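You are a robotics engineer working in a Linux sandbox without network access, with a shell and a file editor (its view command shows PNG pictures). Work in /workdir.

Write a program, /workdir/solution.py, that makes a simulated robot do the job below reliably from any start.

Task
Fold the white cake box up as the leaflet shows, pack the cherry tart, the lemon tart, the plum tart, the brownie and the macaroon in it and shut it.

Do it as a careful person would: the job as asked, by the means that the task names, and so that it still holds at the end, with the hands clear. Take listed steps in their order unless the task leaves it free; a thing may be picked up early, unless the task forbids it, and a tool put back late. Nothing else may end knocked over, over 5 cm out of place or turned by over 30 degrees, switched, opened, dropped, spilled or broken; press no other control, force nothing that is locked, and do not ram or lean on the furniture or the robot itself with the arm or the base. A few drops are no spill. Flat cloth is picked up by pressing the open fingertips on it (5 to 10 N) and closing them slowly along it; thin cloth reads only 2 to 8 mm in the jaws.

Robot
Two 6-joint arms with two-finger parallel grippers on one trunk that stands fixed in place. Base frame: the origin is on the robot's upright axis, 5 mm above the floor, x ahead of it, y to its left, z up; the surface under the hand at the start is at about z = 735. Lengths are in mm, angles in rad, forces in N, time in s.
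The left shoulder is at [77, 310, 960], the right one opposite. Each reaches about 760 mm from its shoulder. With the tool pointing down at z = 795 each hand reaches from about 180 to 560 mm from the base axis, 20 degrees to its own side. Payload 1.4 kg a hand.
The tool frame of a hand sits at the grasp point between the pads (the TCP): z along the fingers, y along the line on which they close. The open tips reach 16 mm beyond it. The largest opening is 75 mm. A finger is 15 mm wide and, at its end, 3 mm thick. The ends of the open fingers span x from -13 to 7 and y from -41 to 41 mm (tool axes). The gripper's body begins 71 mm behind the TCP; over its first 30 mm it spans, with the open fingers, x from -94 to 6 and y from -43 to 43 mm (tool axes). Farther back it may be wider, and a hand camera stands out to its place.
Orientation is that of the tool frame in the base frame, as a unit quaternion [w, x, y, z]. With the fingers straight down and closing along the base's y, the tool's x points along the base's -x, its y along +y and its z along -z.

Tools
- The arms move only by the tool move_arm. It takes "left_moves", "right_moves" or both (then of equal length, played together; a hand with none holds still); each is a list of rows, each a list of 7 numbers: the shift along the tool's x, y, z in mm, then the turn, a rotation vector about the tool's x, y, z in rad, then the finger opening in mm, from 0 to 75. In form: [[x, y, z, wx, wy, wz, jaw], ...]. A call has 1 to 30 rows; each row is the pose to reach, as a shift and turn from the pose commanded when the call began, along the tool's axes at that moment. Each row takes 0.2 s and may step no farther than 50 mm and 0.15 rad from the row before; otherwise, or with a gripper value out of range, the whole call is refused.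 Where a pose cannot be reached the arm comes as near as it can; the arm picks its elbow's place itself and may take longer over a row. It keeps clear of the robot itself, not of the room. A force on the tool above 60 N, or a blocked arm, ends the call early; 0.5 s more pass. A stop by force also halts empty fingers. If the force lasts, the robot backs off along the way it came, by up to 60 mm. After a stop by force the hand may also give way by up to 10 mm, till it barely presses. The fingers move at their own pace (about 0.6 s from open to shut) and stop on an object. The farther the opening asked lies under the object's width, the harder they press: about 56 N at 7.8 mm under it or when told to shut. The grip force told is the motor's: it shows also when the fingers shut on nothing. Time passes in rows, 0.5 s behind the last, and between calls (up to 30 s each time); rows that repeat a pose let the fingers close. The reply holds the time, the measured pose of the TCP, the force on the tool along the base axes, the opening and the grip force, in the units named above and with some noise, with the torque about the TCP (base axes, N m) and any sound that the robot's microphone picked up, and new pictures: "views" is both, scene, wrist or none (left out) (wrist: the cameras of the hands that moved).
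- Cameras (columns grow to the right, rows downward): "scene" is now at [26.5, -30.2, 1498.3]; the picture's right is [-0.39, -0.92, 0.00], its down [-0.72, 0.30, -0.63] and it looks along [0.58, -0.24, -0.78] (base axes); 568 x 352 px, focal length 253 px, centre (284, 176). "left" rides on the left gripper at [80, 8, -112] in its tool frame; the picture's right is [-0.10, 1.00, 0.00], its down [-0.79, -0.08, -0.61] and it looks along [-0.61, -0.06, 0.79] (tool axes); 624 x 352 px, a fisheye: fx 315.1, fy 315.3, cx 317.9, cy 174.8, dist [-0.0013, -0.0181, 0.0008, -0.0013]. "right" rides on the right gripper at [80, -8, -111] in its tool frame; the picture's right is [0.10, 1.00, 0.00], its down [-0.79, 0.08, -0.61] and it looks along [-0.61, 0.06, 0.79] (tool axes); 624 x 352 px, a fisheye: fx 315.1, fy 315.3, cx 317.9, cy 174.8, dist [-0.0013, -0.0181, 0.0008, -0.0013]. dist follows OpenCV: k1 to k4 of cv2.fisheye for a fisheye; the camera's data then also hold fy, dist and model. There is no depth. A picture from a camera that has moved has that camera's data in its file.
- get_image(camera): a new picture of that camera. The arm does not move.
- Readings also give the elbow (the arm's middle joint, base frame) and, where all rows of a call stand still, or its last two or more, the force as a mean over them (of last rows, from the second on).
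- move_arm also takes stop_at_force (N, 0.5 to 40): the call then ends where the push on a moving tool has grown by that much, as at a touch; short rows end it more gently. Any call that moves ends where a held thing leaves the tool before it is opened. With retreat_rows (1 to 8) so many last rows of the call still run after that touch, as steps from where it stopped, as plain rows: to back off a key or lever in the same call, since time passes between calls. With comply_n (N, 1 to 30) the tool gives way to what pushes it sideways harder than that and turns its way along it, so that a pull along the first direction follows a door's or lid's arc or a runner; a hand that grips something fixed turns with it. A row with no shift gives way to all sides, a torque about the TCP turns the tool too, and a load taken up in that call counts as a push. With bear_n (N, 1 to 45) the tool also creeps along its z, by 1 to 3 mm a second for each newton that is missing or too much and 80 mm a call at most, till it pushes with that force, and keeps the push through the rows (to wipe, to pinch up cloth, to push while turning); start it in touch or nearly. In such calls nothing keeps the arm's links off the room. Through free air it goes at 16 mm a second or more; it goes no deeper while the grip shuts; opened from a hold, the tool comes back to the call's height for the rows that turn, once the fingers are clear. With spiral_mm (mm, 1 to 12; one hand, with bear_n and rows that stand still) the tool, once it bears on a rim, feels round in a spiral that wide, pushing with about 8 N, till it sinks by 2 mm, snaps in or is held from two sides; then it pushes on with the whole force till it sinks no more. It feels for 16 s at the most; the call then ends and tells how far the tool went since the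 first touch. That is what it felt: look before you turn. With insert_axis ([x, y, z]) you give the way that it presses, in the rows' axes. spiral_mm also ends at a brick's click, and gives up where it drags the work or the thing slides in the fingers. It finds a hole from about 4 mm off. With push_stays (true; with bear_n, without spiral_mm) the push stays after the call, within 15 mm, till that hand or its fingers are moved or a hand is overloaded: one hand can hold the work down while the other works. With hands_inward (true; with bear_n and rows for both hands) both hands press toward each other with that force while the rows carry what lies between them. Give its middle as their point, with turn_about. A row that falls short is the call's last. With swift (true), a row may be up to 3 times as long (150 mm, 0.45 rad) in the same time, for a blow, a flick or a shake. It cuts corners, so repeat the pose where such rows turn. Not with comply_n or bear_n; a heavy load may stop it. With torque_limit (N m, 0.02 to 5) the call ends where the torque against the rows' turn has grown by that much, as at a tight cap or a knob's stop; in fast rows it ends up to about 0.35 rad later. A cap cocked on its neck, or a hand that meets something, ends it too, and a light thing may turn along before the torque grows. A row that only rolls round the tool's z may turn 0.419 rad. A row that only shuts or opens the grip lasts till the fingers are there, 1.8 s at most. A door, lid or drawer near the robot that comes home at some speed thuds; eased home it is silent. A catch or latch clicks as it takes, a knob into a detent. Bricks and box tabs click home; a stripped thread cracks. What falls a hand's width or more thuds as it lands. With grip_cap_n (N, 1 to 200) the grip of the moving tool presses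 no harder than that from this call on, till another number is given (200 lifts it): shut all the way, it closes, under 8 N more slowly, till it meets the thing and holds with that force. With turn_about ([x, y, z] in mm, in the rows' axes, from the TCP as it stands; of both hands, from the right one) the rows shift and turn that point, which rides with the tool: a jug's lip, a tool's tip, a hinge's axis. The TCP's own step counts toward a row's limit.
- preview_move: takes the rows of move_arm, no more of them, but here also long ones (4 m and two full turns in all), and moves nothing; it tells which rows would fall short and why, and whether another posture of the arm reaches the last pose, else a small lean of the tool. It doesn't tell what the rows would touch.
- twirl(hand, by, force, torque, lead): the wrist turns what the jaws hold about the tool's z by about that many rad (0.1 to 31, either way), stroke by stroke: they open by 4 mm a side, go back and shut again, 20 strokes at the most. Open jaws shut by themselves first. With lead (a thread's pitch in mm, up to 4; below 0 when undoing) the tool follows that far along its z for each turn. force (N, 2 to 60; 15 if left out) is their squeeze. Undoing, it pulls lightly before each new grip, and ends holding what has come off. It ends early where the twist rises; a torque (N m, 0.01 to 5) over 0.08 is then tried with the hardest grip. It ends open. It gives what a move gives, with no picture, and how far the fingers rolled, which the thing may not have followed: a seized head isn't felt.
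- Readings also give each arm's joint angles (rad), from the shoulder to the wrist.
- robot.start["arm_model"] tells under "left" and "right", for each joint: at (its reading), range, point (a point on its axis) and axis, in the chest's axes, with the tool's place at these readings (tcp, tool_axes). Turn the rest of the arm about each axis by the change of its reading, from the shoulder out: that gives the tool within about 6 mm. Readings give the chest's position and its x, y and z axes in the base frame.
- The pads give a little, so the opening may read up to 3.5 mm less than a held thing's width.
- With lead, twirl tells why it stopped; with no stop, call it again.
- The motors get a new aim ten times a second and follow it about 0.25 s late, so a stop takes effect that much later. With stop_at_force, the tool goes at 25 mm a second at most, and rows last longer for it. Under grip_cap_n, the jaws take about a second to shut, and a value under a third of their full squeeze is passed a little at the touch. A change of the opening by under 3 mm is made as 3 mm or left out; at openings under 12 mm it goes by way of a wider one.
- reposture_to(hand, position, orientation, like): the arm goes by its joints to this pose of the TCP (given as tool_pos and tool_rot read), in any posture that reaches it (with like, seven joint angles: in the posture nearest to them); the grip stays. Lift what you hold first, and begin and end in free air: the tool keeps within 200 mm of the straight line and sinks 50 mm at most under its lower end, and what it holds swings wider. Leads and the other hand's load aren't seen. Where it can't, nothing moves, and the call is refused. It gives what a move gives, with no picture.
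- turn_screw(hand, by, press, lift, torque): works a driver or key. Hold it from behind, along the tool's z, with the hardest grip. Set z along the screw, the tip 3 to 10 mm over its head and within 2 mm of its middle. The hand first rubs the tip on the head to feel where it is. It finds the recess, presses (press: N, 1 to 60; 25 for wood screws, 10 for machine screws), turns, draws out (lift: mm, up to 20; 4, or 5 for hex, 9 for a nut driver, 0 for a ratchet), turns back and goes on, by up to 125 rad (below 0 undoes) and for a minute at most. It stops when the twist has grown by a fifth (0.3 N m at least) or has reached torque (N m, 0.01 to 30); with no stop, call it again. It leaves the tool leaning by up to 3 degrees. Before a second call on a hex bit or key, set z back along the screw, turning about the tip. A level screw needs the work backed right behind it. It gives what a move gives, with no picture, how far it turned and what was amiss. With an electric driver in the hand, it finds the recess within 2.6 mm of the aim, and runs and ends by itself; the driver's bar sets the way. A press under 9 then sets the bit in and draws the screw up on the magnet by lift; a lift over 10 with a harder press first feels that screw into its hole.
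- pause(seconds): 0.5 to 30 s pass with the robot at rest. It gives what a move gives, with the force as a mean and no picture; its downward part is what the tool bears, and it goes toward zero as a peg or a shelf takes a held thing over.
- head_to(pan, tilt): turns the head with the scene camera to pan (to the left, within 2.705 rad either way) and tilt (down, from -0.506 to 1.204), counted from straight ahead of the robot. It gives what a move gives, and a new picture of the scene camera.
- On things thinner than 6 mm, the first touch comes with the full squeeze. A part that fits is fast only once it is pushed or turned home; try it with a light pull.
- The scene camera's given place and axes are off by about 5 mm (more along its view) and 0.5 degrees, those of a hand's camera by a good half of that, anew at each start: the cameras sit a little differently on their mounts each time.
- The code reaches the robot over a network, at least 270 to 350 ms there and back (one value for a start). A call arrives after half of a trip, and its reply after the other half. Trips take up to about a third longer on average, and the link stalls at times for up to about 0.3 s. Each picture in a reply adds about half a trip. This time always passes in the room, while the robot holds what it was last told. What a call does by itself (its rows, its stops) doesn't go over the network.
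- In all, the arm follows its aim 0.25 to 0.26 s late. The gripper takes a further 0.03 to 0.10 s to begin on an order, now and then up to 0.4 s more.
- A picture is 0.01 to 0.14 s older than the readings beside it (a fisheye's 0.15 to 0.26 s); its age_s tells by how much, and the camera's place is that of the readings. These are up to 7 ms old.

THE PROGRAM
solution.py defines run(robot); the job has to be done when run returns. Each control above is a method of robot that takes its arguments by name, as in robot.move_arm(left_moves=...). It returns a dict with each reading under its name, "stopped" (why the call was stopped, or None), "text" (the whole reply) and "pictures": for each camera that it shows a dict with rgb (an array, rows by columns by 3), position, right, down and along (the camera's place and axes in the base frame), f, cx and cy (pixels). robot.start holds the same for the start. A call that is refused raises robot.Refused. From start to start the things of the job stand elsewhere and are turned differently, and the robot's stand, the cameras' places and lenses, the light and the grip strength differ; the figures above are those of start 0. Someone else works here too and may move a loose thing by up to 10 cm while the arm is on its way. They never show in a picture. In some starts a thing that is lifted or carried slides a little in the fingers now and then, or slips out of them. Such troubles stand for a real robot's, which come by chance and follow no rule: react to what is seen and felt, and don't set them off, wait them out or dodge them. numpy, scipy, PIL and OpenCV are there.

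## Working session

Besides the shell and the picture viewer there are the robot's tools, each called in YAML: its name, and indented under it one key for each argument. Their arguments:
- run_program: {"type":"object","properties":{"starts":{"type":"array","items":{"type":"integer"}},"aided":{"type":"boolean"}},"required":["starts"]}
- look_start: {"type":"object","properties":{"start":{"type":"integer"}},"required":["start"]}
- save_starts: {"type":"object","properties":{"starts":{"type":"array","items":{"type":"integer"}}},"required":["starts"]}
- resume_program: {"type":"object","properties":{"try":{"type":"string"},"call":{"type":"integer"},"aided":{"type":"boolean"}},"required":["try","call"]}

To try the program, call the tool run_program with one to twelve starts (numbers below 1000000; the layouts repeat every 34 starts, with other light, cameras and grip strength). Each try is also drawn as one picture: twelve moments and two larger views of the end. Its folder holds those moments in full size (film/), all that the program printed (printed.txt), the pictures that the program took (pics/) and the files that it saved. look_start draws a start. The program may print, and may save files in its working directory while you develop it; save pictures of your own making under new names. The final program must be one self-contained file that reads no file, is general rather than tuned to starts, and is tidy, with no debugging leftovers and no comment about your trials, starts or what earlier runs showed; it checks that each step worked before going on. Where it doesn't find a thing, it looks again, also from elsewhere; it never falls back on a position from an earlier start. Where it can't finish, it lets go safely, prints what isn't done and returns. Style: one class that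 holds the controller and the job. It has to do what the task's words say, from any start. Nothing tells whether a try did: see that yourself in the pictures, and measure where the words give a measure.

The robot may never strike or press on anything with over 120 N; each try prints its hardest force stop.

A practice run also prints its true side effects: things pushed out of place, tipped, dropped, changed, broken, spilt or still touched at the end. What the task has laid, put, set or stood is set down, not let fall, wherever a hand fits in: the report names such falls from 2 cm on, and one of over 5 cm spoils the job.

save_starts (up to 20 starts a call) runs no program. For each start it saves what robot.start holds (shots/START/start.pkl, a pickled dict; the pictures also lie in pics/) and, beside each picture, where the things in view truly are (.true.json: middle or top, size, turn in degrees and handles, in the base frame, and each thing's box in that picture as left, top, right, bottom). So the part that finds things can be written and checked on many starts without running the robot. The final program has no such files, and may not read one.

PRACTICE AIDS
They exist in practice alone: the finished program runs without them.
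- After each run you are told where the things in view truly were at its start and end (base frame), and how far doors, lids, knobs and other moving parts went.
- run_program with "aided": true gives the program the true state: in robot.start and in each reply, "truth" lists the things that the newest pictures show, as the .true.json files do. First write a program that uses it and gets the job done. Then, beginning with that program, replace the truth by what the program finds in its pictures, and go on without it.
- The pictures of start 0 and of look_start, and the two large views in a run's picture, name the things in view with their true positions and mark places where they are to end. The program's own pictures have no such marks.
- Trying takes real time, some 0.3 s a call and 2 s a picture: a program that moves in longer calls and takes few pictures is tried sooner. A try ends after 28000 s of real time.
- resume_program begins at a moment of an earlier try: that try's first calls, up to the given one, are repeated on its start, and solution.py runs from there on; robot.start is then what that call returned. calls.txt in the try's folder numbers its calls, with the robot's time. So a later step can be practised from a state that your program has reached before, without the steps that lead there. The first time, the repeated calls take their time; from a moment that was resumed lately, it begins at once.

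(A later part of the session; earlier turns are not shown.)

```bash
cd /workdir && cat > dev/t_pack.py <<'P'
import sys; sys.path[:0]=['/workdir','/workdir/dev']
import fake, solution as S, numpy as np, pickle, os
from functools import partial
os.chdir('/tmp')
def setup(n,place=(415,-125,185)):
    f=fake.Fake(n); s=f.Dev(f); s.survey()
    for k,v in dict(sideR=89,sideL=89,bearR=88,bearL=88,fearR=90,fearL=90,front=89,top=83,inner=96,wingR=87,wingL=87,flap=57,back=38,lid=0).items(): s.x[S.CREASE[k]]=v
    if place: s.x[S.PLACE]=place[0],place[1],np.radians(place[2])
    return s
if __name__=='__main__':
    s=setup(5)
    r,c=s.pack_stances('cherry tart'); s.note_pastry('cherry tart',np.array(c[2][:4]))
    kind='lemon tart'; place=s.loose[kind]; box=s.box()
    points=np.vstack([s.scenery['standing'], s.box_points(), s.contents(),*(s.pastry_points(*item) for item in s.loose.items() if item[0] != kind)]); points=points[points[:,2]>s.x[2]+6]
    berths = S.apply(box, np.insert(np.array(S.BERTHS, float), 2, 3, 1))
    for p in (5,15,25,35,44):
        print(p,'start',[round(s.grasp_room('left',g,70,points)/3.5) for g in s.grasps('left',place,p,15)][:9])
        for b,B in zip(berths[1:5],S.BERTHS[1:]):
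            print('   ',B,[(round(g.heading),round(s.grasp_room('left',g,58,points)/3.5)) for g in s.grasps('left',np.r_[b,185],p,30)])
P
python3 dev/t_pack.py
```

```text
5 start [11, 16, 12, 22, 9, 18, 6, 12, 12]
    (-54, -35) [(-55, -1000), (-25, -1000), (-85, -1000), (5, -1000), (-115, -1000), (35, -1000), (-145, -1000), (65, -1000)]
    (0, 6) [(-55, -1000), (-25, -1000), (-85, -1000), (5, -1000), (-115, -1000), (35, -1000), (-145, -1000)]
    (54, 47) [(-55, -1000), (-85, -1000), (-25, -1000), (-115, -1000), (5, -1000), (-145, -1000), (35, -1000)]
    (54, -35) [(-55, 2), (-25, 4), (-85, 0), (5, 2), (-115, -6), (35, -5), (-145, -5)]
15 start [11, 13, 13, 24, 11, 25, 12, 15, 14]
    (-54, -35) [(-55, -1000), (-25, -1000), (-85, -1000), (5, -1000), (-115, -1000), (35, -1000), (-145, -1000), (65, -1000)]
    (0, 6) [(-55, -1000), (-25, -1000), (-85, -1000), (5, -1000), (-115, -1000), (35, -1000), (-145, -1000)]
    (54, 47) [(-55, -1000), (-85, -1000), (-25, -1000), (-115, -1000), (5, -1000), (-145, -1000), (35, -1000)]
    (54, -35) [(-55, 2), (-25, 4), (-85, 1), (5, 2), (-115, -3), (35, -2), (-145, 0)]
25 start [11, 10, 13, 21, 12, 26, 14, 20, 16]
    (-54, -35) [(-55, 2), (-25, -2), (-85, 0), (5, 2), (-115, -1000), (35, -1000), (-145, -1000), (65, -1000)]
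    (0, 6) [(-55, 6), (-25, 6), (-85, 6), (5, 1), (-115, -1), (35, -1000), (-145, -1000)]
    (54, 47) [(-55, -2), (-85, 0), (-25, -1), (-115, 0), (5, -1000), (-145, -1000), (35, -1000)]
    (54, -35) [(-55, -1), (-25, -1), (-85, 0), (5, 1), (-115, 2), (35, 4), (-145, -2)]
35 start [11, 7, 14, 17, 14, 25, 16, 21, 17]
    (-54, -35) [(-55, 1), (-25, -2), (-85, 0), (5, 0), (-115, -1000), (35, -1000), (-145, -1000), (65, -1000)]
    (0, 6) [(-55, 6), (-25, 6), (-85, 6), (5, 6), (-115, 6), (35, -1000), (-145, -1000)]
    (54, 47) [(-55, -4), (-85, 0), (-25, -1), (-115, 4), (5, -5), (-145, -1000), (35, -1000)]
    (54, -35) [(-55, -4), (-25, -2), (-85, 0), (5, 1), (-115, 1), (35, 0), (-145, -2)]
44 start [11, 4, 15, 12, 15, 20, 17, 20, 18]
    (-54, -35) [(-55, -2), (-25, -5), (-85, -2), (5, -3), (-115, -4), (35, -1000), (-145, -1000), (65, -1000)]
    (0, 6) [(-55, 6), (-25, 6), (-85, 6), (5, 6), (-115, 6), (35, -1000), (-145, -1000)]
    (54, 47) [(-55, -4), (-85, -2), (-25, -2), (-115, -7), (5, -5), (-145, -1000), (35, -1000)]
    (54, -35) [(-55, -4), (-25, -4), (-85, -2), (5, 0), (-115, -2), (35, -2), (-145, -1000)]
```

```bash
cd /workdir && python3 - <<'P'
f='dev/p0_head.py'; s=open(f).read()
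s=s.replace("""BERTHS = [(-54, 47), (-54, -35), (0, 6), (54, 47), (54, -35), (0, 47), (0, -35), (-54, 6), (54, 6)]""",
"""BERTHS = [(-49, 38), (-49, -32), (49, 38), (49, -32), (0, 3), (0, 44), (0, -38), (-56, 3), (56, 3)]""")
open(f,'w').write(s)
f='dev/p6_pack.py'; s=open(f).read()
s=s.replace("""    def pack_stances(self, kind):
""",'''    def berth(self, hand):
        """The next free place in the box: the corners, from the one farthest from the hand's shoulder, then the middle."""
        berths = apply(self.box(), np.insert(np.array(BERTHS, float), 2, CARD, 1))
        berths[:4] = sorted(berths[:4], key=lambda berth: -np.linalg.norm(berth - SHOULDER[hand]))
        return berths[cdist(berths[:, :2], self.contents()[:, :2]).min(1, initial=27).argmax()]

    def pack_stances(self, kind):
''')
s=s.replace("place, box, chosen = self.loose[kind], self.box(), {}","place, chosen = self.loose[kind], {}")
s=s.replace("""        berths = apply(box, np.insert(np.array(BERTHS, float), 2, CARD, 1))
        berths = berths[cdist(berths[:, :2], self.contents()[:, :2]).min(1, initial=99) > 29]
""","")
s=s.replace("""            own, end = self.roomiest((grasp for berth in berths[:len(PASTRIES) - len(self.packed)] for grasp in self.grasps(
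                hand, np.r_[berth, np.degrees(self.x[5])], min(pitch, 48), 30)), end_room)
""","""            own, end = self.roomiest(self.grasps(hand, np.r_[self.berth(hand), 0], min(pitch, 48), 15), end_room)
""")
s=s.replace("""        least, option = self.roomiest(product(HANDS, (25, 35, 15, 44, 5, 52, 59)), room)""",
"""        hands = sorted(HANDS, key=lambda hand: np.linalg.norm(place[:3] - SHOULDER[hand]))
        least, option = self.roomiest(product(hands, (25, 35, 15, 44, 5, 52, 59)), room)""")
s=s.replace("out = place[:3] - apply(MIRROR[hand], AXIS_POINTS[0])","out = place[:3] - SHOULDER[hand]")
open(f,'w').write(s)
f='dev/p1_arm.py'; s=open(f).read()
s=s.replace("apply(MIRROR[hand], AXIS_POINTS[0])","SHOULDER[hand]")
open(f,'w').write(s)
f='dev/p0_head.py'; s=open(f).read()
s=s.replace("SPAN = np.array([[-2.58","SHOULDER = {hand: apply(MIRROR[hand], AXIS_POINTS[0]) for hand in HANDS}\nSPAN = np.array([[-2.58")
open(f,'w').write(s)
f='dev/p8_job.py'; s=open(f).read()
s=s.replace("""self.raise_stances, self.raise_back),
""","""self.raise_stances, self.raise_back),
                Step('bring the box to where it can be shut', [], self.shut_stances, lambda _: None),
""")
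open(f,'w').write(s)
P
dev/mk.sh; time W=600 dev/fk.sh 5 13 9 20; grep -E "PACK|SHUT|FAIL" /tmp/fk_{5,13,9,20}.txt | cut -c1-200
```

```text
== 5:  31 SLIDE [ 430.9 -169.6 199.4] -> [ 415. -125. 185.]; 31 grip (sideR r+1/0/0) 15 of 15;121 SLIDE [ 415. -125. 185.] -> [415. -75. 177.];121 grip (sideR r+1/0/0) 13 of 13;182 END t 728 cpu 50;
== 13:  11 SLIDE [ 378.6 -142.6 180.3] -> [ 415. -125. 185.]; 11 grip (sideL r+1/0/0) 13 of 13;121 SLIDE [ 415. -125. 185.] -> [415. -50. 185.];121 grip (sideR r+1/0/0) 13 of 13;181 END t 724 cpu 45;
== 9:  11 SLIDE [ 488.2 -239. 11.1] -> [ 505. -175. 161.]; 11 grip (sideL r-1/0/28) 33 of 33; 56 SLIDE [ 505. -175. 161.] -> [ 445. -250. 161.]; 56 grip (sideR r+1/0/0) 13 of 13; 94 SLIDE [ 445. -250. 161.] -> [ 460. -200. 177.]; 94 grip (sideR r+1/0/0) 15 of 15;122 SLIDE [ 460. -200. 177.] -> [ 460. -100. 169.];122 grip (sideR r+1/0/0) 13 of 13;194 END t 767 cpu 25;
== 20:  31 SLIDE [427.2 -51.1 186. ] -> [ 415. -225. 169.]; 31 grip (sideR r+1/0/0) 15 of 15; 88 SLIDE [ 415. -225. 169.] -> [415. -50. 185.]; 88 grip (sideR r+1/0/0) 15 of 15;179 END t 717 cpu 44;
/tmp/fk_5.txt:125 BRING THE BOX TO WHERE IT CAN BE SHUT (l+1/-25/8 r-1/0/22) room 10 cpu 3
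/tmp/fk_5.txt:125 PACK THE CHERRY TART (left (371 206 758 -15 25) (462 -116 749 -45 25)) room 26 cpu 0
/tmp/fk_5.txt:133 PACK THE LEMON TART (left (450 205 758 -15 35) (466 -46 749 -75 35)) room 27 cpu 0
/tmp/fk_5.txt:142 PACK THE PLUM TART (left (531 204 758 -15 25) (364 -110 749 -30 25)) room 21 cpu 0
/tmp/fk_5.txt:150 PACK THE BROWNIE (left (410 132 758 5 25) (368 -40 749 0 25)) room 27 cpu 0
/tmp/fk_5.txt:158 PACK THE MACAROON (left (498 134 758 -15 25) (415 -78 749 -15 25)) room 22 cpu 0
/tmp/fk_5.txt:166 SHUT THE LID (l+1/-25/8 r-1/0/22) room 10 cpu 1
/tmp/fk_13.txt:125 BRING THE BOX TO WHERE IT CAN BE SHUT (l+1/25/0 r-1/0/22) room 11 cpu 2
/tmp/fk_13.txt:125 PACK THE CHERRY TART (left (306 178 754 -45 25) (467 -84 745 -30 25)) room 26 cpu 0
/tmp/fk_13.txt:133 PACK THE LEMON TART (left (334 252 754 -15 25) (461 -14 745 -75 25)) room 25 cpu 0
/tmp/fk_13.txt:141 PACK THE PLUM TART (left (362 326 754 0 25) (369 -92 745 -15 25)) room 22 cpu 0
/tmp/fk_13.txt:149 PACK THE BROWNIE (left (388 186 754 5 25) (363 -22 745 -90 25)) room 29 cpu 0
/tmp/fk_13.txt:157 PACK THE MACAROON (left (420 273 754 0 25) (415 -53 745 0 25)) room 34 cpu 0
/tmp/fk_13.txt:165 SHUT THE LID (l+1/25/0 r-1/0/22) room 11 cpu 1
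/tmp/fk_9.txt:138 BRING THE BOX TO WHERE IT CAN BE SHUT (l+1/0/8 r-1/0/12) room 22 cpu 0
/tmp/fk_9.txt:138 PACK THE CHERRY TART (left (610 125 757 -15 35) (501 -147 748 -45 35)) room 31 cpu 0
/tmp/fk_9.txt:145 PACK THE LEMON TART (left (530 135 757 -15 35) (514 -78 748 0 35)) room 26 cpu 0
/tmp/fk_9.txt:154 PACK THE PLUM TART (left (452 145 757 -15 25) (405 -128 748 -45 25)) room 20 cpu 0
/tmp/fk_9.txt:162 PACK THE BROWNIE (left (582 210 757 -8 25) (418 -59 748 0 25)) room 33 cpu 0
/tmp/fk_9.txt:170 PACK THE MACAROON (left (495 216 757 -15 25) (459 -103 748 -15 25)) room 36 cpu 0
/tmp/fk_9.txt:178 SHUT THE LID (l+1/0/8 r-1/0/12) room 22 cpu 0
/tmp/fk_20.txt:124 BRING THE BOX TO WHERE IT CAN BE SHUT (l+1/-25/28 r-1/0/22) room 16 cpu 1
/tmp/fk_20.txt:124 PACK THE CHERRY TART (left (417 346 758 0 25) (467 -84 749 -30 25)) room 26 cpu 0
/tmp/fk_20.txt:131 PACK THE LEMON TART (left (438 270 758 0 25) (461 -14 749 -75 25)) room 25 cpu 0
/tmp/fk_20.txt:139 PACK THE PLUM TART (left (462 193 758 -15 25) (369 -92 749 -15 25)) room 22 cpu 0
/tmp/fk_20.txt:147 PACK THE BROWNIE (left (355 290 758 39 25) (363 -22 749 -90 25)) room 29 cpu 0
/tmp/fk_20.txt:155 PACK THE MACAROON (left (382 206 758 -15 25) (415 -53 749 0 25)) room 34 cpu 0
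/tmp/fk_20.txt:163 SHUT THE LID (l+1/-25/28 r-1/0/22) room 16 cpu 1
real	1m37.828s
user	2m43.414s
sys	0m0.564s
```

```bash
cd /workdir && python3 - <<'P'
f='dev/p6_pack.py'; s=open(f).read()
s=s.replace("berths[:4] = sorted(berths[:4], key=lambda berth: -np.linalg.norm(berth - SHOULDER[hand]))","berths[:4] = berths[np.argsort(-np.linalg.norm(berths[:4] - SHOULDER[hand], axis=1))]")
open(f,'w').write(s)
P
dev/mk.sh
```

```text
(no output)
```

run_program:
  starts: [16,18,22,24]
  aided: true

```text
start 16: the program ran to its end; ended at 682 s after 147 calls; force stops 1, the hardest at 83 N; side effects: none; picture: runs/055_start16/film.png
truly, at the start (base frame, mm): white cake box middle [495.0, -22.0, 750.0], turned -178.0 degrees; cherry tart middle [531.0, 290.0, 771.0], turned -25.0 degrees; white cake box inside top [495.0, -24.0, 751.0], turned -178.0 degrees; lemon tart middle [460.0, 325.0, 771.0], turned 12.0 degrees; plum tart middle [388.0, 360.0, 771.0], turned 49.0 degrees; brownie middle [532.0, 373.0, 772.0], turned -17.0 degrees; macaroon middle [451.0, 412.0, 773.0], turned -25.0 degrees; white cake box right front ear middle [374.0, 82.0, 750.0], turned to 0.0 degrees (shut 90.0, open 0.0); white cake box right side middle [378.0, -26.0, 750.0], turned to 0.0 degrees (shut 90.0, open 0.0); white cake box right back ear middle [382.0, -133.0, 750.0], turned to 0.0 degrees (shut 90.0, open 0.0); white cake box front wall middle [491.0, 85.0, 750.0], turned to -0.0 degrees (shut 90.0, open 0.0); white cake box wall top middle [490.0, 109.0, 750.0], turned to -0.0 degrees (shut 90.0, open 0.0); white cake box inner wall middle [489.0, 132.0, 750.0], turned to 0.0 degrees (shut 90.0, open 0.0); white cake box back wall middle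 [498.0, -129.0, 750.0], turned to -0.0 degrees (shut 90.0, open 0.0); white cake box right lid wing middle [395.0, -238.0, 750.0], turned to 0.0 degrees (shut 90.0, open 0.0); white cake box left front ear middle [608.0, 91.0, 750.0], turned to 0.0 degrees (shut 90.0, open 0.0)
truly, at the end (base frame, mm): white cake box middle [457.0, -38.0, 750.0], turned -162.0 degrees; cherry tart middle [531.0, 290.0, 771.0], turned -25.0 degrees; white cake box inside top [457.0, -40.0, 751.0], turned -162.0 degrees; lemon tart middle [460.0, 325.0, 771.0], turned 12.0 degrees; plum tart middle [388.0, 360.0, 771.0], turned 49.0 degrees; brownie middle [532.0, 373.0, 772.0], turned -17.0 degrees; macaroon middle [451.0, 412.0, 773.0], turned -25.0 degrees; white cake box right lid wing middle [419.0, -273.0, 750.0], turned to 1.3 degrees (shut 90.0, open 0.0); cooling board middle [475.0, 358.0, 754.0], turned 65.0 degrees; white cake box lid flap middle [550.0, -331.0, 750.0], turned to 0.1 degrees (shut 90.0, open 0.0); white cake box right back ear middle [411.0, -141.0, 772.0], turned to 88.3 degrees (shut 90.0, open 0.0); white cake box lid middle [520.0, -238.0, 750.0], turned to -0.0 degrees (shut 90.0, open 0.0)
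truly, parts that move: white cake box right front ear turns from 90 (shut) to 0 (open) degrees: 0 at the start, -19.8 to 147.8 on the way, 83.8 at the end; white cake box right side turns from 90 (shut) to 0 (open) degrees: 0 at the start, 0 to 143.1 on the way, 86 at the end; white cake box right back ear turns from 90 (shut) to 0 (open) degrees: 0 at the start, -19.7 to 172 on the way, 88.3 at the end; white cake box front wall turns from 90 (shut) to 0 (open) degrees: -0 at the start, -0.1 to 89.1 on the way, 51 at the end; white cake box wall top turns from 90 (shut) to 0 (open) degrees: -0 at the start, -0 to 138 on the way, 68.1 at the end; white cake box inner wall turns from 90 (shut) to 0 (open) degrees: 0 at the start, 0 to 101.5 on the way, 47.7 at the end; white cake box back wall turns from 90 (shut) to 0 (open) degrees: -0 at the start, -0.4 to 3.4 on the way, 0 at the end; white cake box right lid wing turns from 90 (shut) to 0 (open) degrees: 0 at the start, 0 to 1.4 on the way, 1.3 at the end
Not done: lock the tabs, fold the right wing in, fold the left wing in, fold the flap in, fold the back wall up, bring the box to where it can be shut, pack the cherry tart, pack the lemon tart, pack the plum tart, pack the brownie, pack the macaroon, shut the lid.

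start 18: the program ran to its end; ended at 594 s after 123 calls; force stops 0; side effects: none; picture: runs/055_start18/film.png
truly, at the start (base frame, mm): white cake box middle [329.0, -169.0, 743.0], turned -171.0 degrees; cherry tart middle [475.0, 95.0, 765.0], turned -101.0 degrees; white cake box inside top [330.0, -171.0, 745.0], turned -171.0 degrees; lemon tart middle [491.0, 173.0, 765.0], turned -64.0 degrees; plum tart middle [508.0, 251.0, 765.0], turned -27.0 degrees; brownie middle [556.0, 115.0, 766.0], turned -93.0 degrees; macaroon middle [574.0, 203.0, 766.0], turned -101.0 degrees; white cake box front wall middle [312.0, -63.0, 743.0], turned to -0.0 degrees (shut 90.0, open 0.0); white cake box wall top middle [308.0, -40.0, 743.0], turned to -0.0 degrees (shut 90.0, open 0.0); white cake box inner wall middle [304.0, -17.0, 743.0], turned to 0.0 degrees (shut 90.0, open 0.0); white cake box right front ear middle [196.0, -81.0, 743.0], turned to -0.0 degrees (shut 90.0, open 0.0); white cake box right side middle [214.0, -188.0, 743.0], turned to 0.0 degrees (shut 90.0, open 0.0); white cake box left front ear middle [427.0, -43.0, 743.0], turned to 0.0 degrees (shut 90.0, open 0.0); white cake box left side middle [445.0, -150.0, 743.0], turned to 0.0 degrees (shut 90.0, open 0.0); white cake box back wall middle [347.0, -275.0, 743.0], turned to -0.0 degrees (shut 90.0, open 0.0); white cake box right back ear middle [232.0, -293.0, 743.0], turned to 0.0 degrees (shut 90.0, open 0.0)
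truly, at the end (base frame, mm): white cake box middle [374.0, -153.0, 743.0], turned 176.0 degrees; cherry tart middle [475.0, 95.0, 765.0], turned -101.0 degrees; white cake box inside top [374.0, -155.0, 745.0], turned 176.0 degrees; lemon tart middle [491.0, 173.0, 765.0], turned -64.0 degrees; plum tart middle [508.0, 251.0, 765.0], turned -27.0 degrees; brownie middle [556.0, 115.0, 766.0], turned -93.0 degrees; macaroon middle [574.0, 203.0, 766.0], turned -101.0 degrees; white cake box lid flap middle [354.0, -459.0, 743.0], turned to 0.1 degrees (shut 90.0, open 0.0); white cake box right lid wing middle [253.0, -358.0, 743.0], turned to 0.1 degrees (shut 90.0, open 0.0); white cake box lid middle [361.0, -362.0, 743.0], turned to 0.0 degrees (shut 90.0, open 0.0); white cake box right back ear middle [291.0, -231.0, 768.0], turned to 89.1 degrees (shut 90.0, open 0.0); white cake box left lid wing middle [468.0, -372.0, 743.0], turned to 0.1 degrees (shut 90.0, open 0.0); white cake box back wall middle [367.0, -260.0, 743.0], turned to -0.0 degrees (shut 90.0, open 0.0); white cake box left back ear middle [468.0, -266.0, 763.0], turned to 0.9 degrees (shut 90.0, open 0.0); white cake box right side middle [273.0, -146.0, 763.0], turned to 77.6 degrees (shut 90.0, open 0.0)
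truly, parts that move: white cake box front wall turns from 90 (shut) to 0 (open) degrees: -0 at the start, -0.1 to 0.2 on the way, 0 at the end; white cake box wall top turns from 90 (shut) to 0 (open) degrees: -0 at the start, -0.1 to 0.5 on the way, 0.5 at the end; white cake box inner wall turns from 90 (shut) to 0 (open) degrees: 0 at the start, 0 to 0.1 on the way, 0.1 at the end; white cake box right front ear turns from 90 (shut) to 0 (open) degrees: -0 at the start, -10.2 to 0.4 on the way, -1.3 at the end; white cake box right side turns from 90 (shut) to 0 (open) degrees: 0 at the start, 0 to 141.1 on the way, 77.6 at the end; white cake box left front ear turns from 90 (shut) to 0 (open) degrees: 0 at the start, -12.6 to 0.9 on the way, 0.9 at the end; white cake box left side turns from 90 (shut) to 0 (open) degrees: 0 at the start, 0 to 142.3 on the way, 77.6 at the end; white cake box back wall turns from 90 (shut) to 0 (open) degrees: -0 at the start, -0.9 to 0.1 on the way, -0 at the end
Not done: fold the left back ear in, fold the right front ear in, fold the left front ear in, crease the top of the front wall, fold the front wall up, roll the inner wall over, lock the tabs, fold the right wing in, fold the left wing in, fold the flap in, fold the back wall up, bring the box to where it can be shut, pack the cherry tart, pack the lemon tart, pack the plum tart, pack the brownie, pack the macaroon, shut the lid.

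start 22: the program ran to its end; ended at 72 s after 17 calls; force stops 0; side effects: none; picture: runs/055_start22/film.png
truly, at the start (base frame, mm): white cake box middle [452.0, 43.0, 740.0], turned 165.0 degrees; cherry tart middle [435.0, 278.0, 761.0], turned -17.0 degrees; white cake box inside top [452.0, 41.0, 741.0], turned 165.0 degrees; lemon tart middle [358.0, 302.0, 761.0], turned 20.0 degrees; plum tart middle [282.0, 326.0, 761.0], turned 57.0 degrees; brownie middle [423.0, 360.0, 762.0], turned -9.0 degrees; macaroon middle [337.0, 387.0, 763.0], turned -17.0 degrees; white cake box right side middle [339.0, 73.0, 740.0], turned to 0.0 degrees (shut 90.0, open 0.0); white cake box right back ear middle [312.0, -30.0, 740.0], turned to 0.0 degrees (shut 90.0, open 0.0); cooling board middle [369.0, 337.0, 744.0], turned 73.0 degrees; white cake box right front ear middle [367.0, 178.0, 740.0], turned to 0.0 degrees (shut 90.0, open 0.0); white cake box right lid wing middle [294.0, -135.0, 740.0], turned to 0.0 degrees (shut 90.0, open 0.0); white cake box back wall middle [425.0, -61.0, 740.0], turned to -0.0 degrees (shut 90.0, open 0.0); white cake box front wall middle [479.0, 147.0, 740.0], turned to -0.0 degrees (shut 90.0, open 0.0); white cake box lid middle [399.0, -159.0, 740.0], turned to 0.0 degrees (shut 90.0, open 0.0); white cake box wall top middle [485.0, 170.0, 740.0], turned to -0.0 degrees (shut 90.0, open 0.0)
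truly, at the end (base frame, mm): white cake box middle [452.0, 43.0, 740.0], turned 165.0 degrees; cherry tart middle [435.0, 278.0, 761.0], turned -17.0 degrees; white cake box inside top [452.0, 41.0, 741.0], turned 165.0 degrees; lemon tart middle [358.0, 302.0, 761.0], turned 20.0 degrees; plum tart middle [282.0, 326.0, 761.0], turned 57.0 degrees; brownie middle [423.0, 360.0, 762.0], turned -9.0 degrees; macaroon middle [337.0, 387.0, 763.0], turned -17.0 degrees; cooling board middle [369.0, 337.0, 744.0], turned 73.0 degrees; white cake box lid flap middle [374.0, -254.0, 740.0], turned to 0.0 degrees (shut 90.0, open 0.0); white cake box right front ear middle [367.0, 178.0, 740.0], turned to 0.0 degrees (shut 90.0, open 0.0); white cake box right lid wing middle [294.0, -135.0, 740.0], turned to 0.0 degrees (shut 90.0, open 0.0); white cake box lid middle [399.0, -159.0, 740.0], turned to 0.0 degrees (shut 90.0, open 0.0); white cake box inner wall middle [491.0, 193.0, 740.0], turned to 0.0 degrees (shut 90.0, open 0.0)
truly, parts that move: white cake box right side turns from 90 (shut) to 0 (open) degrees: 0 at the start, 0 to 0 on the way, 0 at the end; white cake box right back ear turns from 90 (shut) to 0 (open) degrees: 0 at the start, 0 to 0 on the way, 0 at the end; white cake box right front ear turns from 90 (shut) to 0 (open) degrees: 0 at the start, 0 to 0 on the way, 0 at the end; white cake box right lid wing turns from 90 (shut) to 0 (open) degrees: 0 at the start, 0 to 0 on the way, 0 at the end; white cake box back wall turns from 90 (shut) to 0 (open) degrees: -0 at the start, -0 to -0 on the way, -0 at the end; white cake box front wall turns from 90 (shut) to 0 (open) degrees: -0 at the start, -0 to -0 on the way, -0 at the end; white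 cake box lid turns from 90 (shut) to 0 (open) degrees: 0 at the start, 0 to 0 on the way, 0 at the end; white cake box wall top turns from 90 (shut) to 0 (open) degrees: -0 at the start, -0 to -0 on the way, -0 at the end
Not done: fold the right side up, fold the left side up, fold the right back ear in, fold the left back ear in, fold the right front ear in, fold the left front ear in, crease the top of the front wall, fold the front wall up, roll the inner wall over, lock the tabs, fold the right wing in, fold the left wing in, fold the flap in, fold the back wall up, bring the box to where it can be shut, pack the cherry tart, pack the lemon tart, pack the plum tart, pack the brownie, pack the macaroon, shut the lid.

start 24: the program ran to its end; ended at 919 s after 215 calls; force stops 0; side effects: none; picture: runs/055_start24/film.png
truly, at the start (base frame, mm): white cake box middle [458.0, -119.0, 751.0], turned 168.0 degrees; cherry tart middle [326.0, 176.0, 773.0], turned -88.0 degrees; white cake box inside top [458.0, -120.0, 753.0], turned 168.0 degrees; lemon tart middle [324.0, 256.0, 773.0], turned -51.0 degrees; plum tart middle [322.0, 336.0, 773.0], turned -14.0 degrees; brownie middle [400.0, 214.0, 774.0], turned -80.0 degrees; macaroon middle [398.0, 304.0, 774.0], turned -88.0 degrees; cooling board middle [361.0, 257.0, 756.0], turned 2.0 degrees; white cake box right front ear middle [367.0, 12.0, 751.0], turned to 0.0 degrees (shut 90.0, open 0.0); white cake box right side middle [344.0, -94.0, 751.0], turned to 0.0 degrees (shut 90.0, open 0.0); white cake box right back ear middle [322.0, -198.0, 751.0], turned to 0.0 degrees (shut 90.0, open 0.0); white cake box front wall middle [481.0, -14.0, 751.0], turned to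 -0.0 degrees (shut 90.0, open 0.0); white cake box wall top middle [486.0, 10.0, 751.0], turned to -0.0 degrees (shut 90.0, open 0.0); white cake box inner wall middle [490.0, 33.0, 751.0], turned to 0.0 degrees (shut 90.0, open 0.0); white cake box back wall middle [436.0, -223.0, 751.0], turned to -0.0 degrees (shut 90.0, open 0.0); white cake box right lid wing middle [309.0, -303.0, 751.0], turned to 0.0 degrees (shut 90.0, open 0.0)
truly, at the end (base frame, mm): white cake box middle [409.0, -74.0, 751.0], turned -169.0 degrees; cherry tart middle [326.0, 176.0, 773.0], turned -88.0 degrees; white cake box inside top [409.0, -76.0, 753.0], turned -169.0 degrees; lemon tart middle [324.0, 256.0, 773.0], turned -51.0 degrees; plum tart middle [322.0, 336.0, 773.0], turned -14.0 degrees; brownie middle [400.0, 214.0, 774.0], turned -80.0 degrees; macaroon middle [398.0, 304.0, 774.0], turned -88.0 degrees; white cake box right lid wing middle [357.0, -284.0, 805.0], turned to 88.5 degrees (shut 90.0, open 0.0); white cake box lid flap middle [462.0, -341.0, 844.0], turned to 60.3 degrees (shut 90.0, open 0.0); cooling board middle [361.0, 257.0, 756.0], turned 2.0 degrees; white cake box lid middle [448.0, -270.0, 790.0], turned to 27.5 degrees (shut 90.0, open 0.0); white cake box right back ear middle [353.0, -171.0, 772.0], turned to 88.4 degrees (shut 90.0, open 0.0); white cake box left lid wing middle [538.0, -247.0, 805.0], turned to 86.5 degrees (shut 90.0, open 0.0); white cake box back wall middle [430.0, -180.0, 751.0], turned to 0.3 degrees (shut 90.0, open 0.0)
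truly, parts that move: white cake box right front ear turns from 90 (shut) to 0 (open) degrees: 0 at the start, -16.3 to 145.2 on the way, 89.5 at the end; white cake box right side turns from 90 (shut) to 0 (open) degrees: 0 at the start, 0 to 141.9 on the way, 88.4 at the end; white cake box right back ear turns from 90 (shut) to 0 (open) degrees: 0 at the start, -16.2 to 172 on the way, 88.4 at the end; white cake box front wall turns from 90 (shut) to 0 (open) degrees: -0 at the start, -0.1 to 90.9 on the way, 89.4 at the end; white cake box wall top turns from 90 (shut) to 0 (open) degrees: -0 at the start, -0 to 139.6 on the way, 79 at the end; white cake box inner wall turns from 90 (shut) to 0 (open) degrees: 0 at the start, 0 to 103 on the way, 99.8 at the end; white cake box back wall turns from 90 (shut) to 0 (open) degrees: -0 at the start, -2.2 to 6.4 on the way, 0.3 at the end; white cake box right lid wing turns from 90 (shut) to 0 (open) degrees: 0 at the start, 0 to 159.2 on the way, 88.5 at the end
Not done: fold the back wall up, bring the box to where it can be shut, pack the cherry tart, pack the lemon tart, pack the plum tart, pack the brownie, pack the macaroon, shut the lid.
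```

```bash
cd /workdir; for n in 16 22; do echo "=== $n"; cut -c1-190 runs/055_start$n/notes.txt; done
```

```text
=== 16
  3   tips right True [ 0.5 -2.2 -2.9]
  3   see 0.97 moved [-7.8 -1.9  0.2]  ERR box[-1.4 -1.3 -5.3] 0.2 t0
  6   see 0.99 moved [  1.8 -10.   -0. ] 
  6 DRAG [494.4 -25.3 182.3] -> [475.5   4.1 182. ]
  6 FOLD THE RIGHT SIDE UP l-1/50/22 room 16 cpu 1
  8   tips left True [-3.  -0.3  2.7]
  8   see 0.98 moved [ 9.  -7.  -0.7]  ERR box[ 6.6 -8.9  1.1] -0.8 t0
  9   see 0.98   ERR box[ 8.5 -9.2  1.8] -1.1 t0
 11   see 0.97   ERR box[ 9.4 -8.8  0.3] -1.2 t0
 13   bend sideR plan 58 jaw 42 w 51 g 12.2
 14   see 0.95 sideR=27   ERR box[ 9.7 -9.1 -0.3] -1.3 t0
 15   bend sideR plan 93 jaw 38 w 40 g 0.4
 16   see 0.92 sideR=50   ERR box[ 9.  -8.6 -0.5] -1.3 t0
 16 FAIL the left arm cannot reach a pose ['fold_flap:1087', 'bend:1853', 'bend:1070', 'move:417', 'aims:405']
 20   see 0.92 sideR=48   ERR box[ 8.4 -9.7 -0.3] -1.3 t0
 20 FOLD THE RIGHT SIDE UP r-1/-50/-12 room 5 cpu 0
 21   see 0.93   ERR box[ 7.9 -7.4 -1.1] -1.5 t0
 23   bend sideR plan 163 jaw 13 w 21 g 10.7
 24   see 0.87 sideR=78   ERR box[ 7.8 -6.7 -1.5] -1.3 t0
 24 SLIDE [485.8  -2.7 180.7] -> [475. -25. 161.]
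 24   grip (sideR r+1/0/0) 15 of 15
 26   see 0.87   ERR box[ 6.2 -7.3 -1.8] -1.2 t0
 29   see 0.90   ERR box[ 5.9 -8.5 -2. ] -1.3 t0
 29 FOLD THE LEFT SIDE UP r-1/50/22 room 17 cpu 7
 30   see 0.84   ERR box[  5.5 -10.6  -1.3] -1.4 t0
 32   bend sideL plan 58 jaw 42 w 56 g 9.7
 33   see 0.83 sideL=27   ERR box[  5.5 -10.5  -1.3] -1.6 t0
 34   bend sideL plan 92 jaw 38 w 48 g 7.7
 35   see 0.81 sideL=41 moved [-10.3   3.   -0.5]  ERR box[  6.2 -10.5  -1.5] -1.1 t0
 37   bend sideL plan 163 jaw 13 w 23 g 8.5
 38   see 0.81 sideL=76   ERR box[ 5.3 -9.7 -1.4] -1.2 t0
 40   bend sideL plan 163 jaw 13 w 22 g 8.8
 41   see 0.82 sideL=82   ERR box[  5.2 -10.5  -1.5] -1.3 t0
 41 FOLD THE RIGHT BACK EAR IN ((left 0 -115 -90 38) r+1/0/20) room 20 cpu 0
 43   see 0.75   ERR box[  4.8 -10.6  -2.2] -1.3 t0
 45   see 0.76   ERR box[  2.7 -10.8  -0.4] -2.1 t0
 47   see 0.89 sideR=80 bearR=5 moved [ 9.3 -2.1  2.5]  ERR box[  4. -11.  -0.] -1.6 t0
 48   see 0.90   ERR box[  4.3 -10.5  -0.1] -1.4 t0
 50   see 0.87 sideR=79 bearR=13 moved [5.9 0.3 1.2]  ERR box[  4.2 -11.2   0.2] -2.2 t0
 51   see 0.88   ERR box[  4.4 -11.9   0.3] -2.2 t0
 53   see 0.81 sideR=79 bearR=91   ERR box[  4.4 -11.1   0.5] -2.2 t0
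 56 FOLD THE LEFT BACK EAR IN ((left 0 -115 -90 38) r-1/0/20) room 21 cpu 0
 57   see 0.74   ERR box[  4.8 -10.3  -0.2] -2.1 t0
 59   see 0.75   ERR box[  4.4 -12.6  -0.1] -2.2 t0
 61   see 0.80 sideL=82 bearL=90   ERR box[  4.3 -12.3  -0.1] -2.1 t0
 64 FOLD THE RIGHT FRONT EAR IN ((right 0 115 90 38) l-1/0/20) room 41 cpu 1
 65   see 0.84   ERR box[  4.7 -11.6  -1. ] -2.3 t0
 68   see 0.85   ERR box[ 5.6 -9.7 -1.3] -2.3 t0
 70   see 0.79 sideR=79 fearR=81   ERR box[ 6.7 -9.5 -1.2] -2.4 t0
 74 SLIDE [475.7 -22.5 163.6] -> [460. -50. 193.]
 74   grip (sideR r+1/0/0) 17 of 17
 75   see 0.89   ERR box[  4.1 -11.8  -1.5] -2.1 t0
 78   see 0.87   ERR box[  2.8 -11.4  -1.5] -2.2 t0
 78 FOLD THE LEFT FRONT EAR IN ((right 0 60 90 38) l+1/0/30) room 23 cpu 16
 79   see 0.82   ERR box[  3.4 -12.   -1.5] -2.3 t0
 81   see 0.84   ERR box[  3.5 -12.7  -1.7] -2.3 t0
 83   see 0.85 sideL=82 fearL=82   ERR box[  4.4 -12.3  -1.8] -2.4 t0
 86 CREASE THE TOP OF THE FRONT WALL r+1/0/22 room 31 cpu 0
 87   see 0.91   ERR box[  3.2 -10.2  -2. ] -2.6 t0
 89   bend top plan 52 jaw 44 w 57 g 11.9
 90   see 0.91 top=15   ERR box[  3.9 -10.8  -2.2] -2.6 t0
 91   bend top plan 65 jaw 49 w 56 g 9.3
 92   see 0.91 top=24   ERR box[ 3.2 -9.7 -2.3] -2.4 t0
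 93   bend top plan 79 jaw 45 w 50 g 8.6
 94   see 0.88 top=32 moved [ 0.2 -3.5  0.3]  ERR box[ 3.4 -9.2 -2.5] -2.1 t0
 95   bend top plan 93 jaw 38 w 38 g 0.1
 96   see 0.87 top=37   ERR box[ 3.6 -9.4 -2.4] -2.1 t0
 98   bend top plan 150 jaw 17 w 18 g 0.1
 99   see 0.83 top=78   ERR box[ 3.5 -9.3 -2.4] -1.7 t0
 99 FOLD THE FRONT WALL UP r+1/0/12 room 30 cpu 0
100   see 0.86   ERR box[  3.  -10.7  -2.5] -1.8 t0
101   bend front plan 47 jaw 37 w 49 g 11.5
102   see 0.81 front=20   ERR box[  3.4 -10.5  -2.5] -1.6 t0
103   bend front plan 79 jaw 44 w 53 g 8.5
104   see 0.85 front=29   ERR box[  3.4 -10.7  -2.6] -1.7 t0
104 ROLL THE INNER WALL OVER (r+1/-50/22 l+1/45/0) room 16 cpu 1
105   see 0.84   ERR box[  2.8 -10.4  -2.7] -1.5 t0
107   bend front plan 84 jaw 52 w 53 g 0.1
108   see 0.81 front=79 top=73   ERR box[  3.5 -13.1  -2.8] -1.7 t0
110 !! stopped stopped in row 22 (left hand): the force on the tool passed its limit at 83 N (the readings are from after the stop); the commanded pose is now the measured one roll_over
110 FAIL a move ended early (stopped in row 22 (left hand): the force on the tool passed its limit at 83 N (the reading ['roll_over:1230', 'move:440']
114 !! heard: thud park
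117   see 0.78 front=49 top=84 inner=3 moved [0.3 8.2 1.8]  ERR box[  2.8 -10.9  -3.1] -1.9 t0 ERR front 49/43 ERR top 84/64 ERR inner 3/33 ERR fearR 97/79
117 ROLL THE INNER WALL OVER (r+1/-50/22 l+1/45/0) room 16 cpu 1
118   see 0.80   ERR box[ 2.9 -9.3 -2.9] -2.1 t0 ERR top 86/64 ERR inner 5/33 ERR fearR 97/79 ERR fearL 94/81
119   bend front plan 84 jaw 56 w 55 g 0.1
120   see 0.76 front=83 top=84 moved [ 0.3 -3.1 -0.1]  ERR box[  4.2 -13.3  -2.8] -2.2 t0 ERR top 84/58 ERR inner 6/33 ERR fearR 93/105
127   see 0.71   ERR box[  4.8 -12.8  -2.9] -2.6 t0 ERR front 89/51 ERR top 78/68 ERR inner 101/48 ERR fearR 90/84 ERR fearL 90/84
127 LOCK THE TABS ((press (left 0 -82 -90 10)) (squee l+1/0/0)) room 34 cpu 0
128 FAIL the box does not look as it should ['lock:1269', 'hover:978', 'see:1849', 'see:827']
132   see 0.67   ERR box[  3.  -14.   -3.1] -2.1 t0 ERR front 88/51 ERR top 81/68 ERR inner 104/48 ERR fearR 92/84
132 LOCK THE TABS ((press (right 0 -82 -90 10)) (squee l+1/0/12)) room 29 cpu 0
133 FAIL the box does not look as it should ['lock:1269', 'hover:978', 'see:1849', 'see:827']
138   see 0.63   ERR box[  5.3 -16.7  -2.7] -2.2 t0 ERR front 100/51 ERR top 79/68 ERR inner 106/48 ERR fearR 92/84
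138 LOCK THE TABS ((press (right 0 -82 90 10)) (squee l+1/0/24)) room 30 cpu 0
140 FAIL the box does not look as it should ['lock:1269', 'hover:978', 'see:1849', 'see:827']
144   see 0.67   ERR box[  3.6 -15.   -2.8] -2.2 t0 ERR front 100/51 ERR top 79/68 ERR inner 107/48 ERR fearR 93/84
144 LOCK THE TABS ((press (left 0 -82 -90 20)) (squee r+1/0/12)) room 43 cpu 0
146 FAIL the box does not look as it should ['lock:1269', 'hover:978', 'see:1849', 'see:827']
147 END t 682 cpu 57
=== 22
  3   tips right True [ 0.2 -0.6  0.1]
  3   see 0.92 moved [-1.7 -7.4  0. ] 
  4 FAIL there is no place at which the arms reach the flat box ['make_room:1857', 'make_room:1457', 'drag:1861', 'drag:1398']
  8   see 0.94 sideR=-0  
  8 FAIL there is no place at which the arms reach the flat box ['make_room:1857', 'make_room:1457', 'drag:1861', 'drag:1398']
 12   see 0.93 sideR=-0  
 12 FAIL there is no place at which the arms reach the flat box ['make_room:1857', 'make_room:1457', 'drag:1861', 'drag:1398']
 16   see 0.93 sideR=-0  
 16 FAIL there is no place at which the arms reach the flat box ['make_room:1857', 'make_room:1457', 'drag:1861', 'drag:1398']
 17 END t 72 cpu 5
```

```bash
cd /workdir && cat > dev/nt.sh <<'P'
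#!/bin/bash
# compact notes: nt.sh RUN_START [from] [to]
r=${1%_*}; n=${1#*_}
sed -E 's/ ?ERR box\[[^]]*\] -?[0-9.]+ t0//; s/  +/ /g; s/\[ /[/g' /workdir/runs/${r}_start$n/notes.txt | grep -vE '^ ?[0-9]+ see 0\.(7[2-9]|[89][0-9]) *$' | awk -v a=${2:-0} -v b=${3:-9999} '$1>=a && $1<=b' | cut -c1-${W:-170}
P
chmod +x dev/nt.sh; dev/nt.sh 055_18; echo; dev/nt.sh 055_24
```

```text
 3 tips right True [3.4 -1.5 -4.8]
 4 FOLD THE LEFT SIDE UP r+1/0/0 room 20 cpu 0
 8 bend sideL plan 58 jaw 42 w 44 g 0.1
 9 see 0.93 sideL=23 moved [-6.2 -2.3 0.3] 
 10 bend sideL plan 85 jaw 42 w 42 g 5.6
 11 see 0.81 sideL=39 moved [-14.3 -7.1 1.1] 
 13 bend sideL plan 163 jaw 13 w 14 g 6.3
 14 see 0.73 sideL=77 
 14 SLIDE [309.3 -181.1 190.9] -> [385. -150. 169.]
 14 grip (sideL r+1/0/0) 15 of 15
 18 FOLD THE RIGHT SIDE UP r+1/25/-12 room 12 cpu 6
 22 bend sideR plan 58 jaw 42 w 55 g 9.1
 23 see 0.89 sideR=25 
 24 bend sideR plan 89 jaw 40 w 46 g 6.8
 25 see 0.78 sideR=42 moved [5.8 -1.1 -0.6] 
 27 bend sideR plan 163 jaw 13 w 14 g 6.0
 28 see 0.73 sideR=78 
 28 FOLD THE RIGHT BACK EAR IN ((left 0 -115 -60 38) r+1/0/0) room 6 cpu 1
 30 tips left False [-0. -0. 0.]
 31 tips left True [4.5 2.8 -2.9]
 32 see 0.71 
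 36 see 0.76 sideR=78 bearR=1 moved [10.8 0.7 3.8] 
 39 see 0.76 sideR=78 bearR=-0 moved [7.1 1. 2.2] 
 42 see 0.77 sideR=78 bearR=-0 moved [6.2 1.4 1.8] 
 42 FAIL an ear springs back too far ['fold_ear:1177']
 48 see 0.75 sideR=77 bearR=12 ERR bearR 12/0
 48 FOLD THE RIGHT BACK EAR IN ((left -45 -115 -60 25) r+1/0/10) room 22 cpu 1
 50 see 0.68 
 52 see 0.67 ERR bearR 10/0
 54 see 0.70 sideR=78 bearR=0 moved [6.4 -0.8 1.6] 
 57 see 0.76 sideR=78 bearR=2 moved [3. 0.3 0.5] 
 60 see 0.77 sideR=78 bearR=3 
 60 FAIL an ear springs back too far ['fold_ear:1177']
 66 see 0.73 sideR=76 bearR=7 
 66 FOLD THE RIGHT BACK EAR IN ((left -45 -115 -90 25) r-1/0/10) room 24 cpu 1
 72 see 0.79 sideR=77 bearR=8 
 75 see 0.76 sideR=77 bearR=89 
 79 SLIDE [421.9 -140.9 180.6] -> [370. -150. 177.]
 79 grip (sideR r+1/0/0) 13 of 13
 83 see 0.71 
 83 FOLD THE LEFT BACK EAR IN ((left 0 -60 -90 38) r-1/0/30) room 20 cpu 34
 85 see 0.68 
 87 FAIL the box does not look as it should ['fold_ear:1170', 'hover:978', 'see:1849', 'see:827']
 94 see 0.73 sideL=78 bearL=0 
 94 FOLD THE LEFT BACK EAR IN ((left 0 -60 -90 38) r-1/0/30) room 20 cpu 2
 96 see 0.69 
 98 FAIL the box does not look as it should ['fold_ear:1170', 'hover:978', 'see:1849', 'see:827']
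105 see 0.72 sideL=78 bearL=1 
105 FOLD THE LEFT BACK EAR IN ((left 0 -60 -90 38) r-1/0/30) room 19 cpu 2
106 see 0.69 
108 FAIL the box does not look as it should ['fold_ear:1170', 'hover:978', 'see:1849', 'see:827']
115 see 0.74 sideL=78 bearL=-0 
115 FOLD THE LEFT BACK EAR IN ((left 0 -60 -90 38) r-1/0/30) room 20 cpu 2
117 see 0.68 
119 FAIL the box does not look as it should ['fold_ear:1170', 'hover:978', 'see:1849', 'see:827']
123 END t 594 cpu 82

 3 tips right True [4. -1.3 -6.2]
 3 see 0.97 moved [5.5 0.5 -0.1] 
 4 FOLD THE RIGHT SIDE UP r+1/0/12 room 28 cpu 0
 7 bend sideR plan 58 jaw 42 w 55 g 12.3
 8 see 0.92 sideR=23 
 9 bend sideR plan 84 jaw 42 w 47 g 7.1
 10 see 0.84 sideR=42 
 12 bend sideR plan 163 jaw 13 w 21 g 10.7
 13 see 0.89 sideR=78 
 13 FOLD THE LEFT SIDE UP r-1/50/22 room 21 cpu 0
 19 bend sideL plan 58 jaw 42 w 56 g 7.9
 20 see 0.72 sideL=26 moved [-4.3 1.3 -0.2] 
 21 bend sideL plan 91 jaw 39 w 46 g 6.6
 22 see 0.72 sideL=42 
 24 bend sideL plan 163 jaw 13 w 14 g 6.4
 25 see 0.71 sideL=78 
 25 FOLD THE RIGHT BACK EAR IN ((left 0 -115 -90 38) r+1/0/20) room 42 cpu 0
 27 tips left True [-2.4 -0.1 3.3]
 34 see 0.76 sideR=78 bearR=6 
 37 see 0.74 sideR=78 bearR=9 
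 40 see 0.71 sideR=78 bearR=47 
 40 FAIL an ear springs back too far ['fold_ear:1177']
 47 see 0.83 sideR=77 bearR=44 
 47 FOLD THE RIGHT BACK EAR IN ((left 0 -115 -90 38) r+1/0/10) room 23 cpu 0
 54 see 0.75 sideR=78 bearR=91 
 58 FOLD THE LEFT BACK EAR IN ((left 0 -115 -90 38) r-1/0/20) room 31 cpu 0
 62 FAIL the box does not look as it should ['fold_ear:1170', 'hover:978', 'see:1849', 'see:827']
 70 see 0.83 sideL=79 bearL=-3 
 70 FOLD THE LEFT BACK EAR IN ((left 0 -60 -60 38) r-1/0/30) room 29 cpu 1
 74 see 0.63 
 76 see 0.68 sideL=78 bearL=90 
 79 FOLD THE RIGHT FRONT EAR IN ((right 0 115 90 38) l-1/0/20) room 31 cpu 0
 80 see 0.70 
 84 see 0.80 sideR=78 fearR=80 
 87 SLIDE [461.7 -116.6 169.1] -> [415. -75. 193.]
 87 grip (sideR r+1/0/0) 15 of 15
 91 FOLD THE LEFT FRONT EAR IN ((right 0 115 90 38) l+1/0/20) room 31 cpu 26
 92 see 0.66 
 96 see 0.81 sideL=79 fearL=82 
 99 CREASE THE TOP OF THE FRONT WALL r+1/0/22 room 22 cpu 0
102 bend top plan 52 jaw 44 w 56 g 9.5
103 see 0.81 top=15 
104 bend top plan 65 jaw 49 w 56 g 9.6
105 see 0.83 top=23 
106 bend top plan 76 jaw 46 w 52 g 8.7
107 see 0.81 top=31 
108 bend top plan 91 jaw 39 w 42 g 6.4
109 see 0.78 top=41 
111 bend top plan 150 jaw 18 w 18 g 0.1
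112 see 0.74 top=79 
112 FOLD THE FRONT WALL UP r+1/0/0 room 25 cpu 0
114 bend front plan 47 jaw 37 w 49 g 12.9
115 see 0.81 front=18 
116 bend front plan 76 jaw 45 w 54 g 9.5
117 see 0.80 front=32 
117 ROLL THE INNER WALL OVER (r+1/-50/12 l+1/45/0) room 11 cpu 1
119 bend front plan 84 jaw 54 w 54 g 0.1
120 see 0.66 front=78 top=71 moved [-0.2 -3.2 0. ] 
127 FAIL the box does not look as it should ['roll_over:1240', 'see:1849', 'see:827']
132 see 0.71 front=45 top=82 inner=-0 ERR sideR 87/78 ERR fearR 92/78 ERR sideL 84/79
132 ROLL THE INNER WALL OVER (r+1/-50/12 l+1/45/0) room 11 cpu 1
133 see 0.78 ERR fearR 94/78 ERR fearL 93/80
135 bend front plan 84 jaw 56 w 57 g 0.1
136 see 0.71 front=80 top=73 ERR sideL 83/77
141 !! stopped stopped in row 3 (left hand): the held thing left the tool; the commanded pose is now the measured one roll_over
141 FAIL a move ended early (stopped in row 3 (left hand): the held thing left the tool; the commanded pose is now the ['roll_over:1236', 'move:440']
146 see 0.85 front=90 top=91 inner=101 ERR top 91/77 ERR inner 101/92
146 ROLL THE INNER WALL OVER (r+1/-50/12 l+1/45/0) room 11 cpu 1
146 LOCK THE TABS ((press (left 0 -82 -90 10)) (squee l+1/0/0)) room 45 cpu 0
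147 see 0.78 ERR top 91/77 ERR inner 102/92
148 see 0.79 ERR top 91/78 ERR inner 102/90
149 see 0.77 ERR top 90/78 ERR inner 102/90
150 !! heard: click, click lock
151 see 0.87 ERR top 90/79
151 FOLD THE RIGHT WING IN r+1/-25/0 room 21 cpu 0
156 bend wingR plan 75 jaw 37 w 41 g 10.3
157 see 0.78 wingR=32 
159 bend wingR plan 158 jaw 15 w 14 g 0.0
160 see 0.81 wingR=88 
160 FOLD THE LEFT WING IN r-1/25/-12 room 14 cpu 0
166 bend wingL plan 75 jaw 37 w 36 g 0.1
167 see 0.84 wingL=-1 
172 bend wingL plan 74 jaw 37 w 37 g 0.0
173 see 0.80 wingL=2 
177 bend wingL plan 78 jaw 36 w 47 g 8.9
178 see 0.81 wingL=35 moved [-2.8 4.7 -1.6] 
180 bend wingL plan 158 jaw 15 w 16 g 0.1
181 see 0.81 wingL=86 
181 FOLD THE FLAP IN r-1/0/0 room 36 cpu 0
185 bend flap plan 74 jaw 37 w 52 g 9.0
186 see 0.73 flap=36 
187 bend flap plan 112 jaw 37 w 36 g 0.1
188 see 0.71 flap=60 
188 FOLD THE BACK WALL UP ((left 0 0 -90 28) r-1/0/24) room 30 cpu 0
190 see 0.78 ERR top 89/79
192 see 0.71 moved [-0.6 3.1 -0.3] ERR top 89/79
195 FAIL the box does not look as it should ['raise_back:1301', 'see:1849', 'see:827']
201 FAIL the box does not look as it should ['look_again:1773', 'see:1849', 'see:827']
205 see 0.79 back=16 ERR top 88/79 ERR back 16/0
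205 FOLD THE BACK WALL UP ((left 0 0 -30 28) r-1/30/24) room 24 cpu 0
206 see 0.68 ERR top 88/79 ERR back 21/0
208 FAIL the box does not look as it should ['raise_back:1298', 'hover:978', 'see:1849', 'see:827']
214 FAIL the box does not look as it should ['look_again:1773', 'see:1849', 'see:827']
215 END t 919 cpu 80
```

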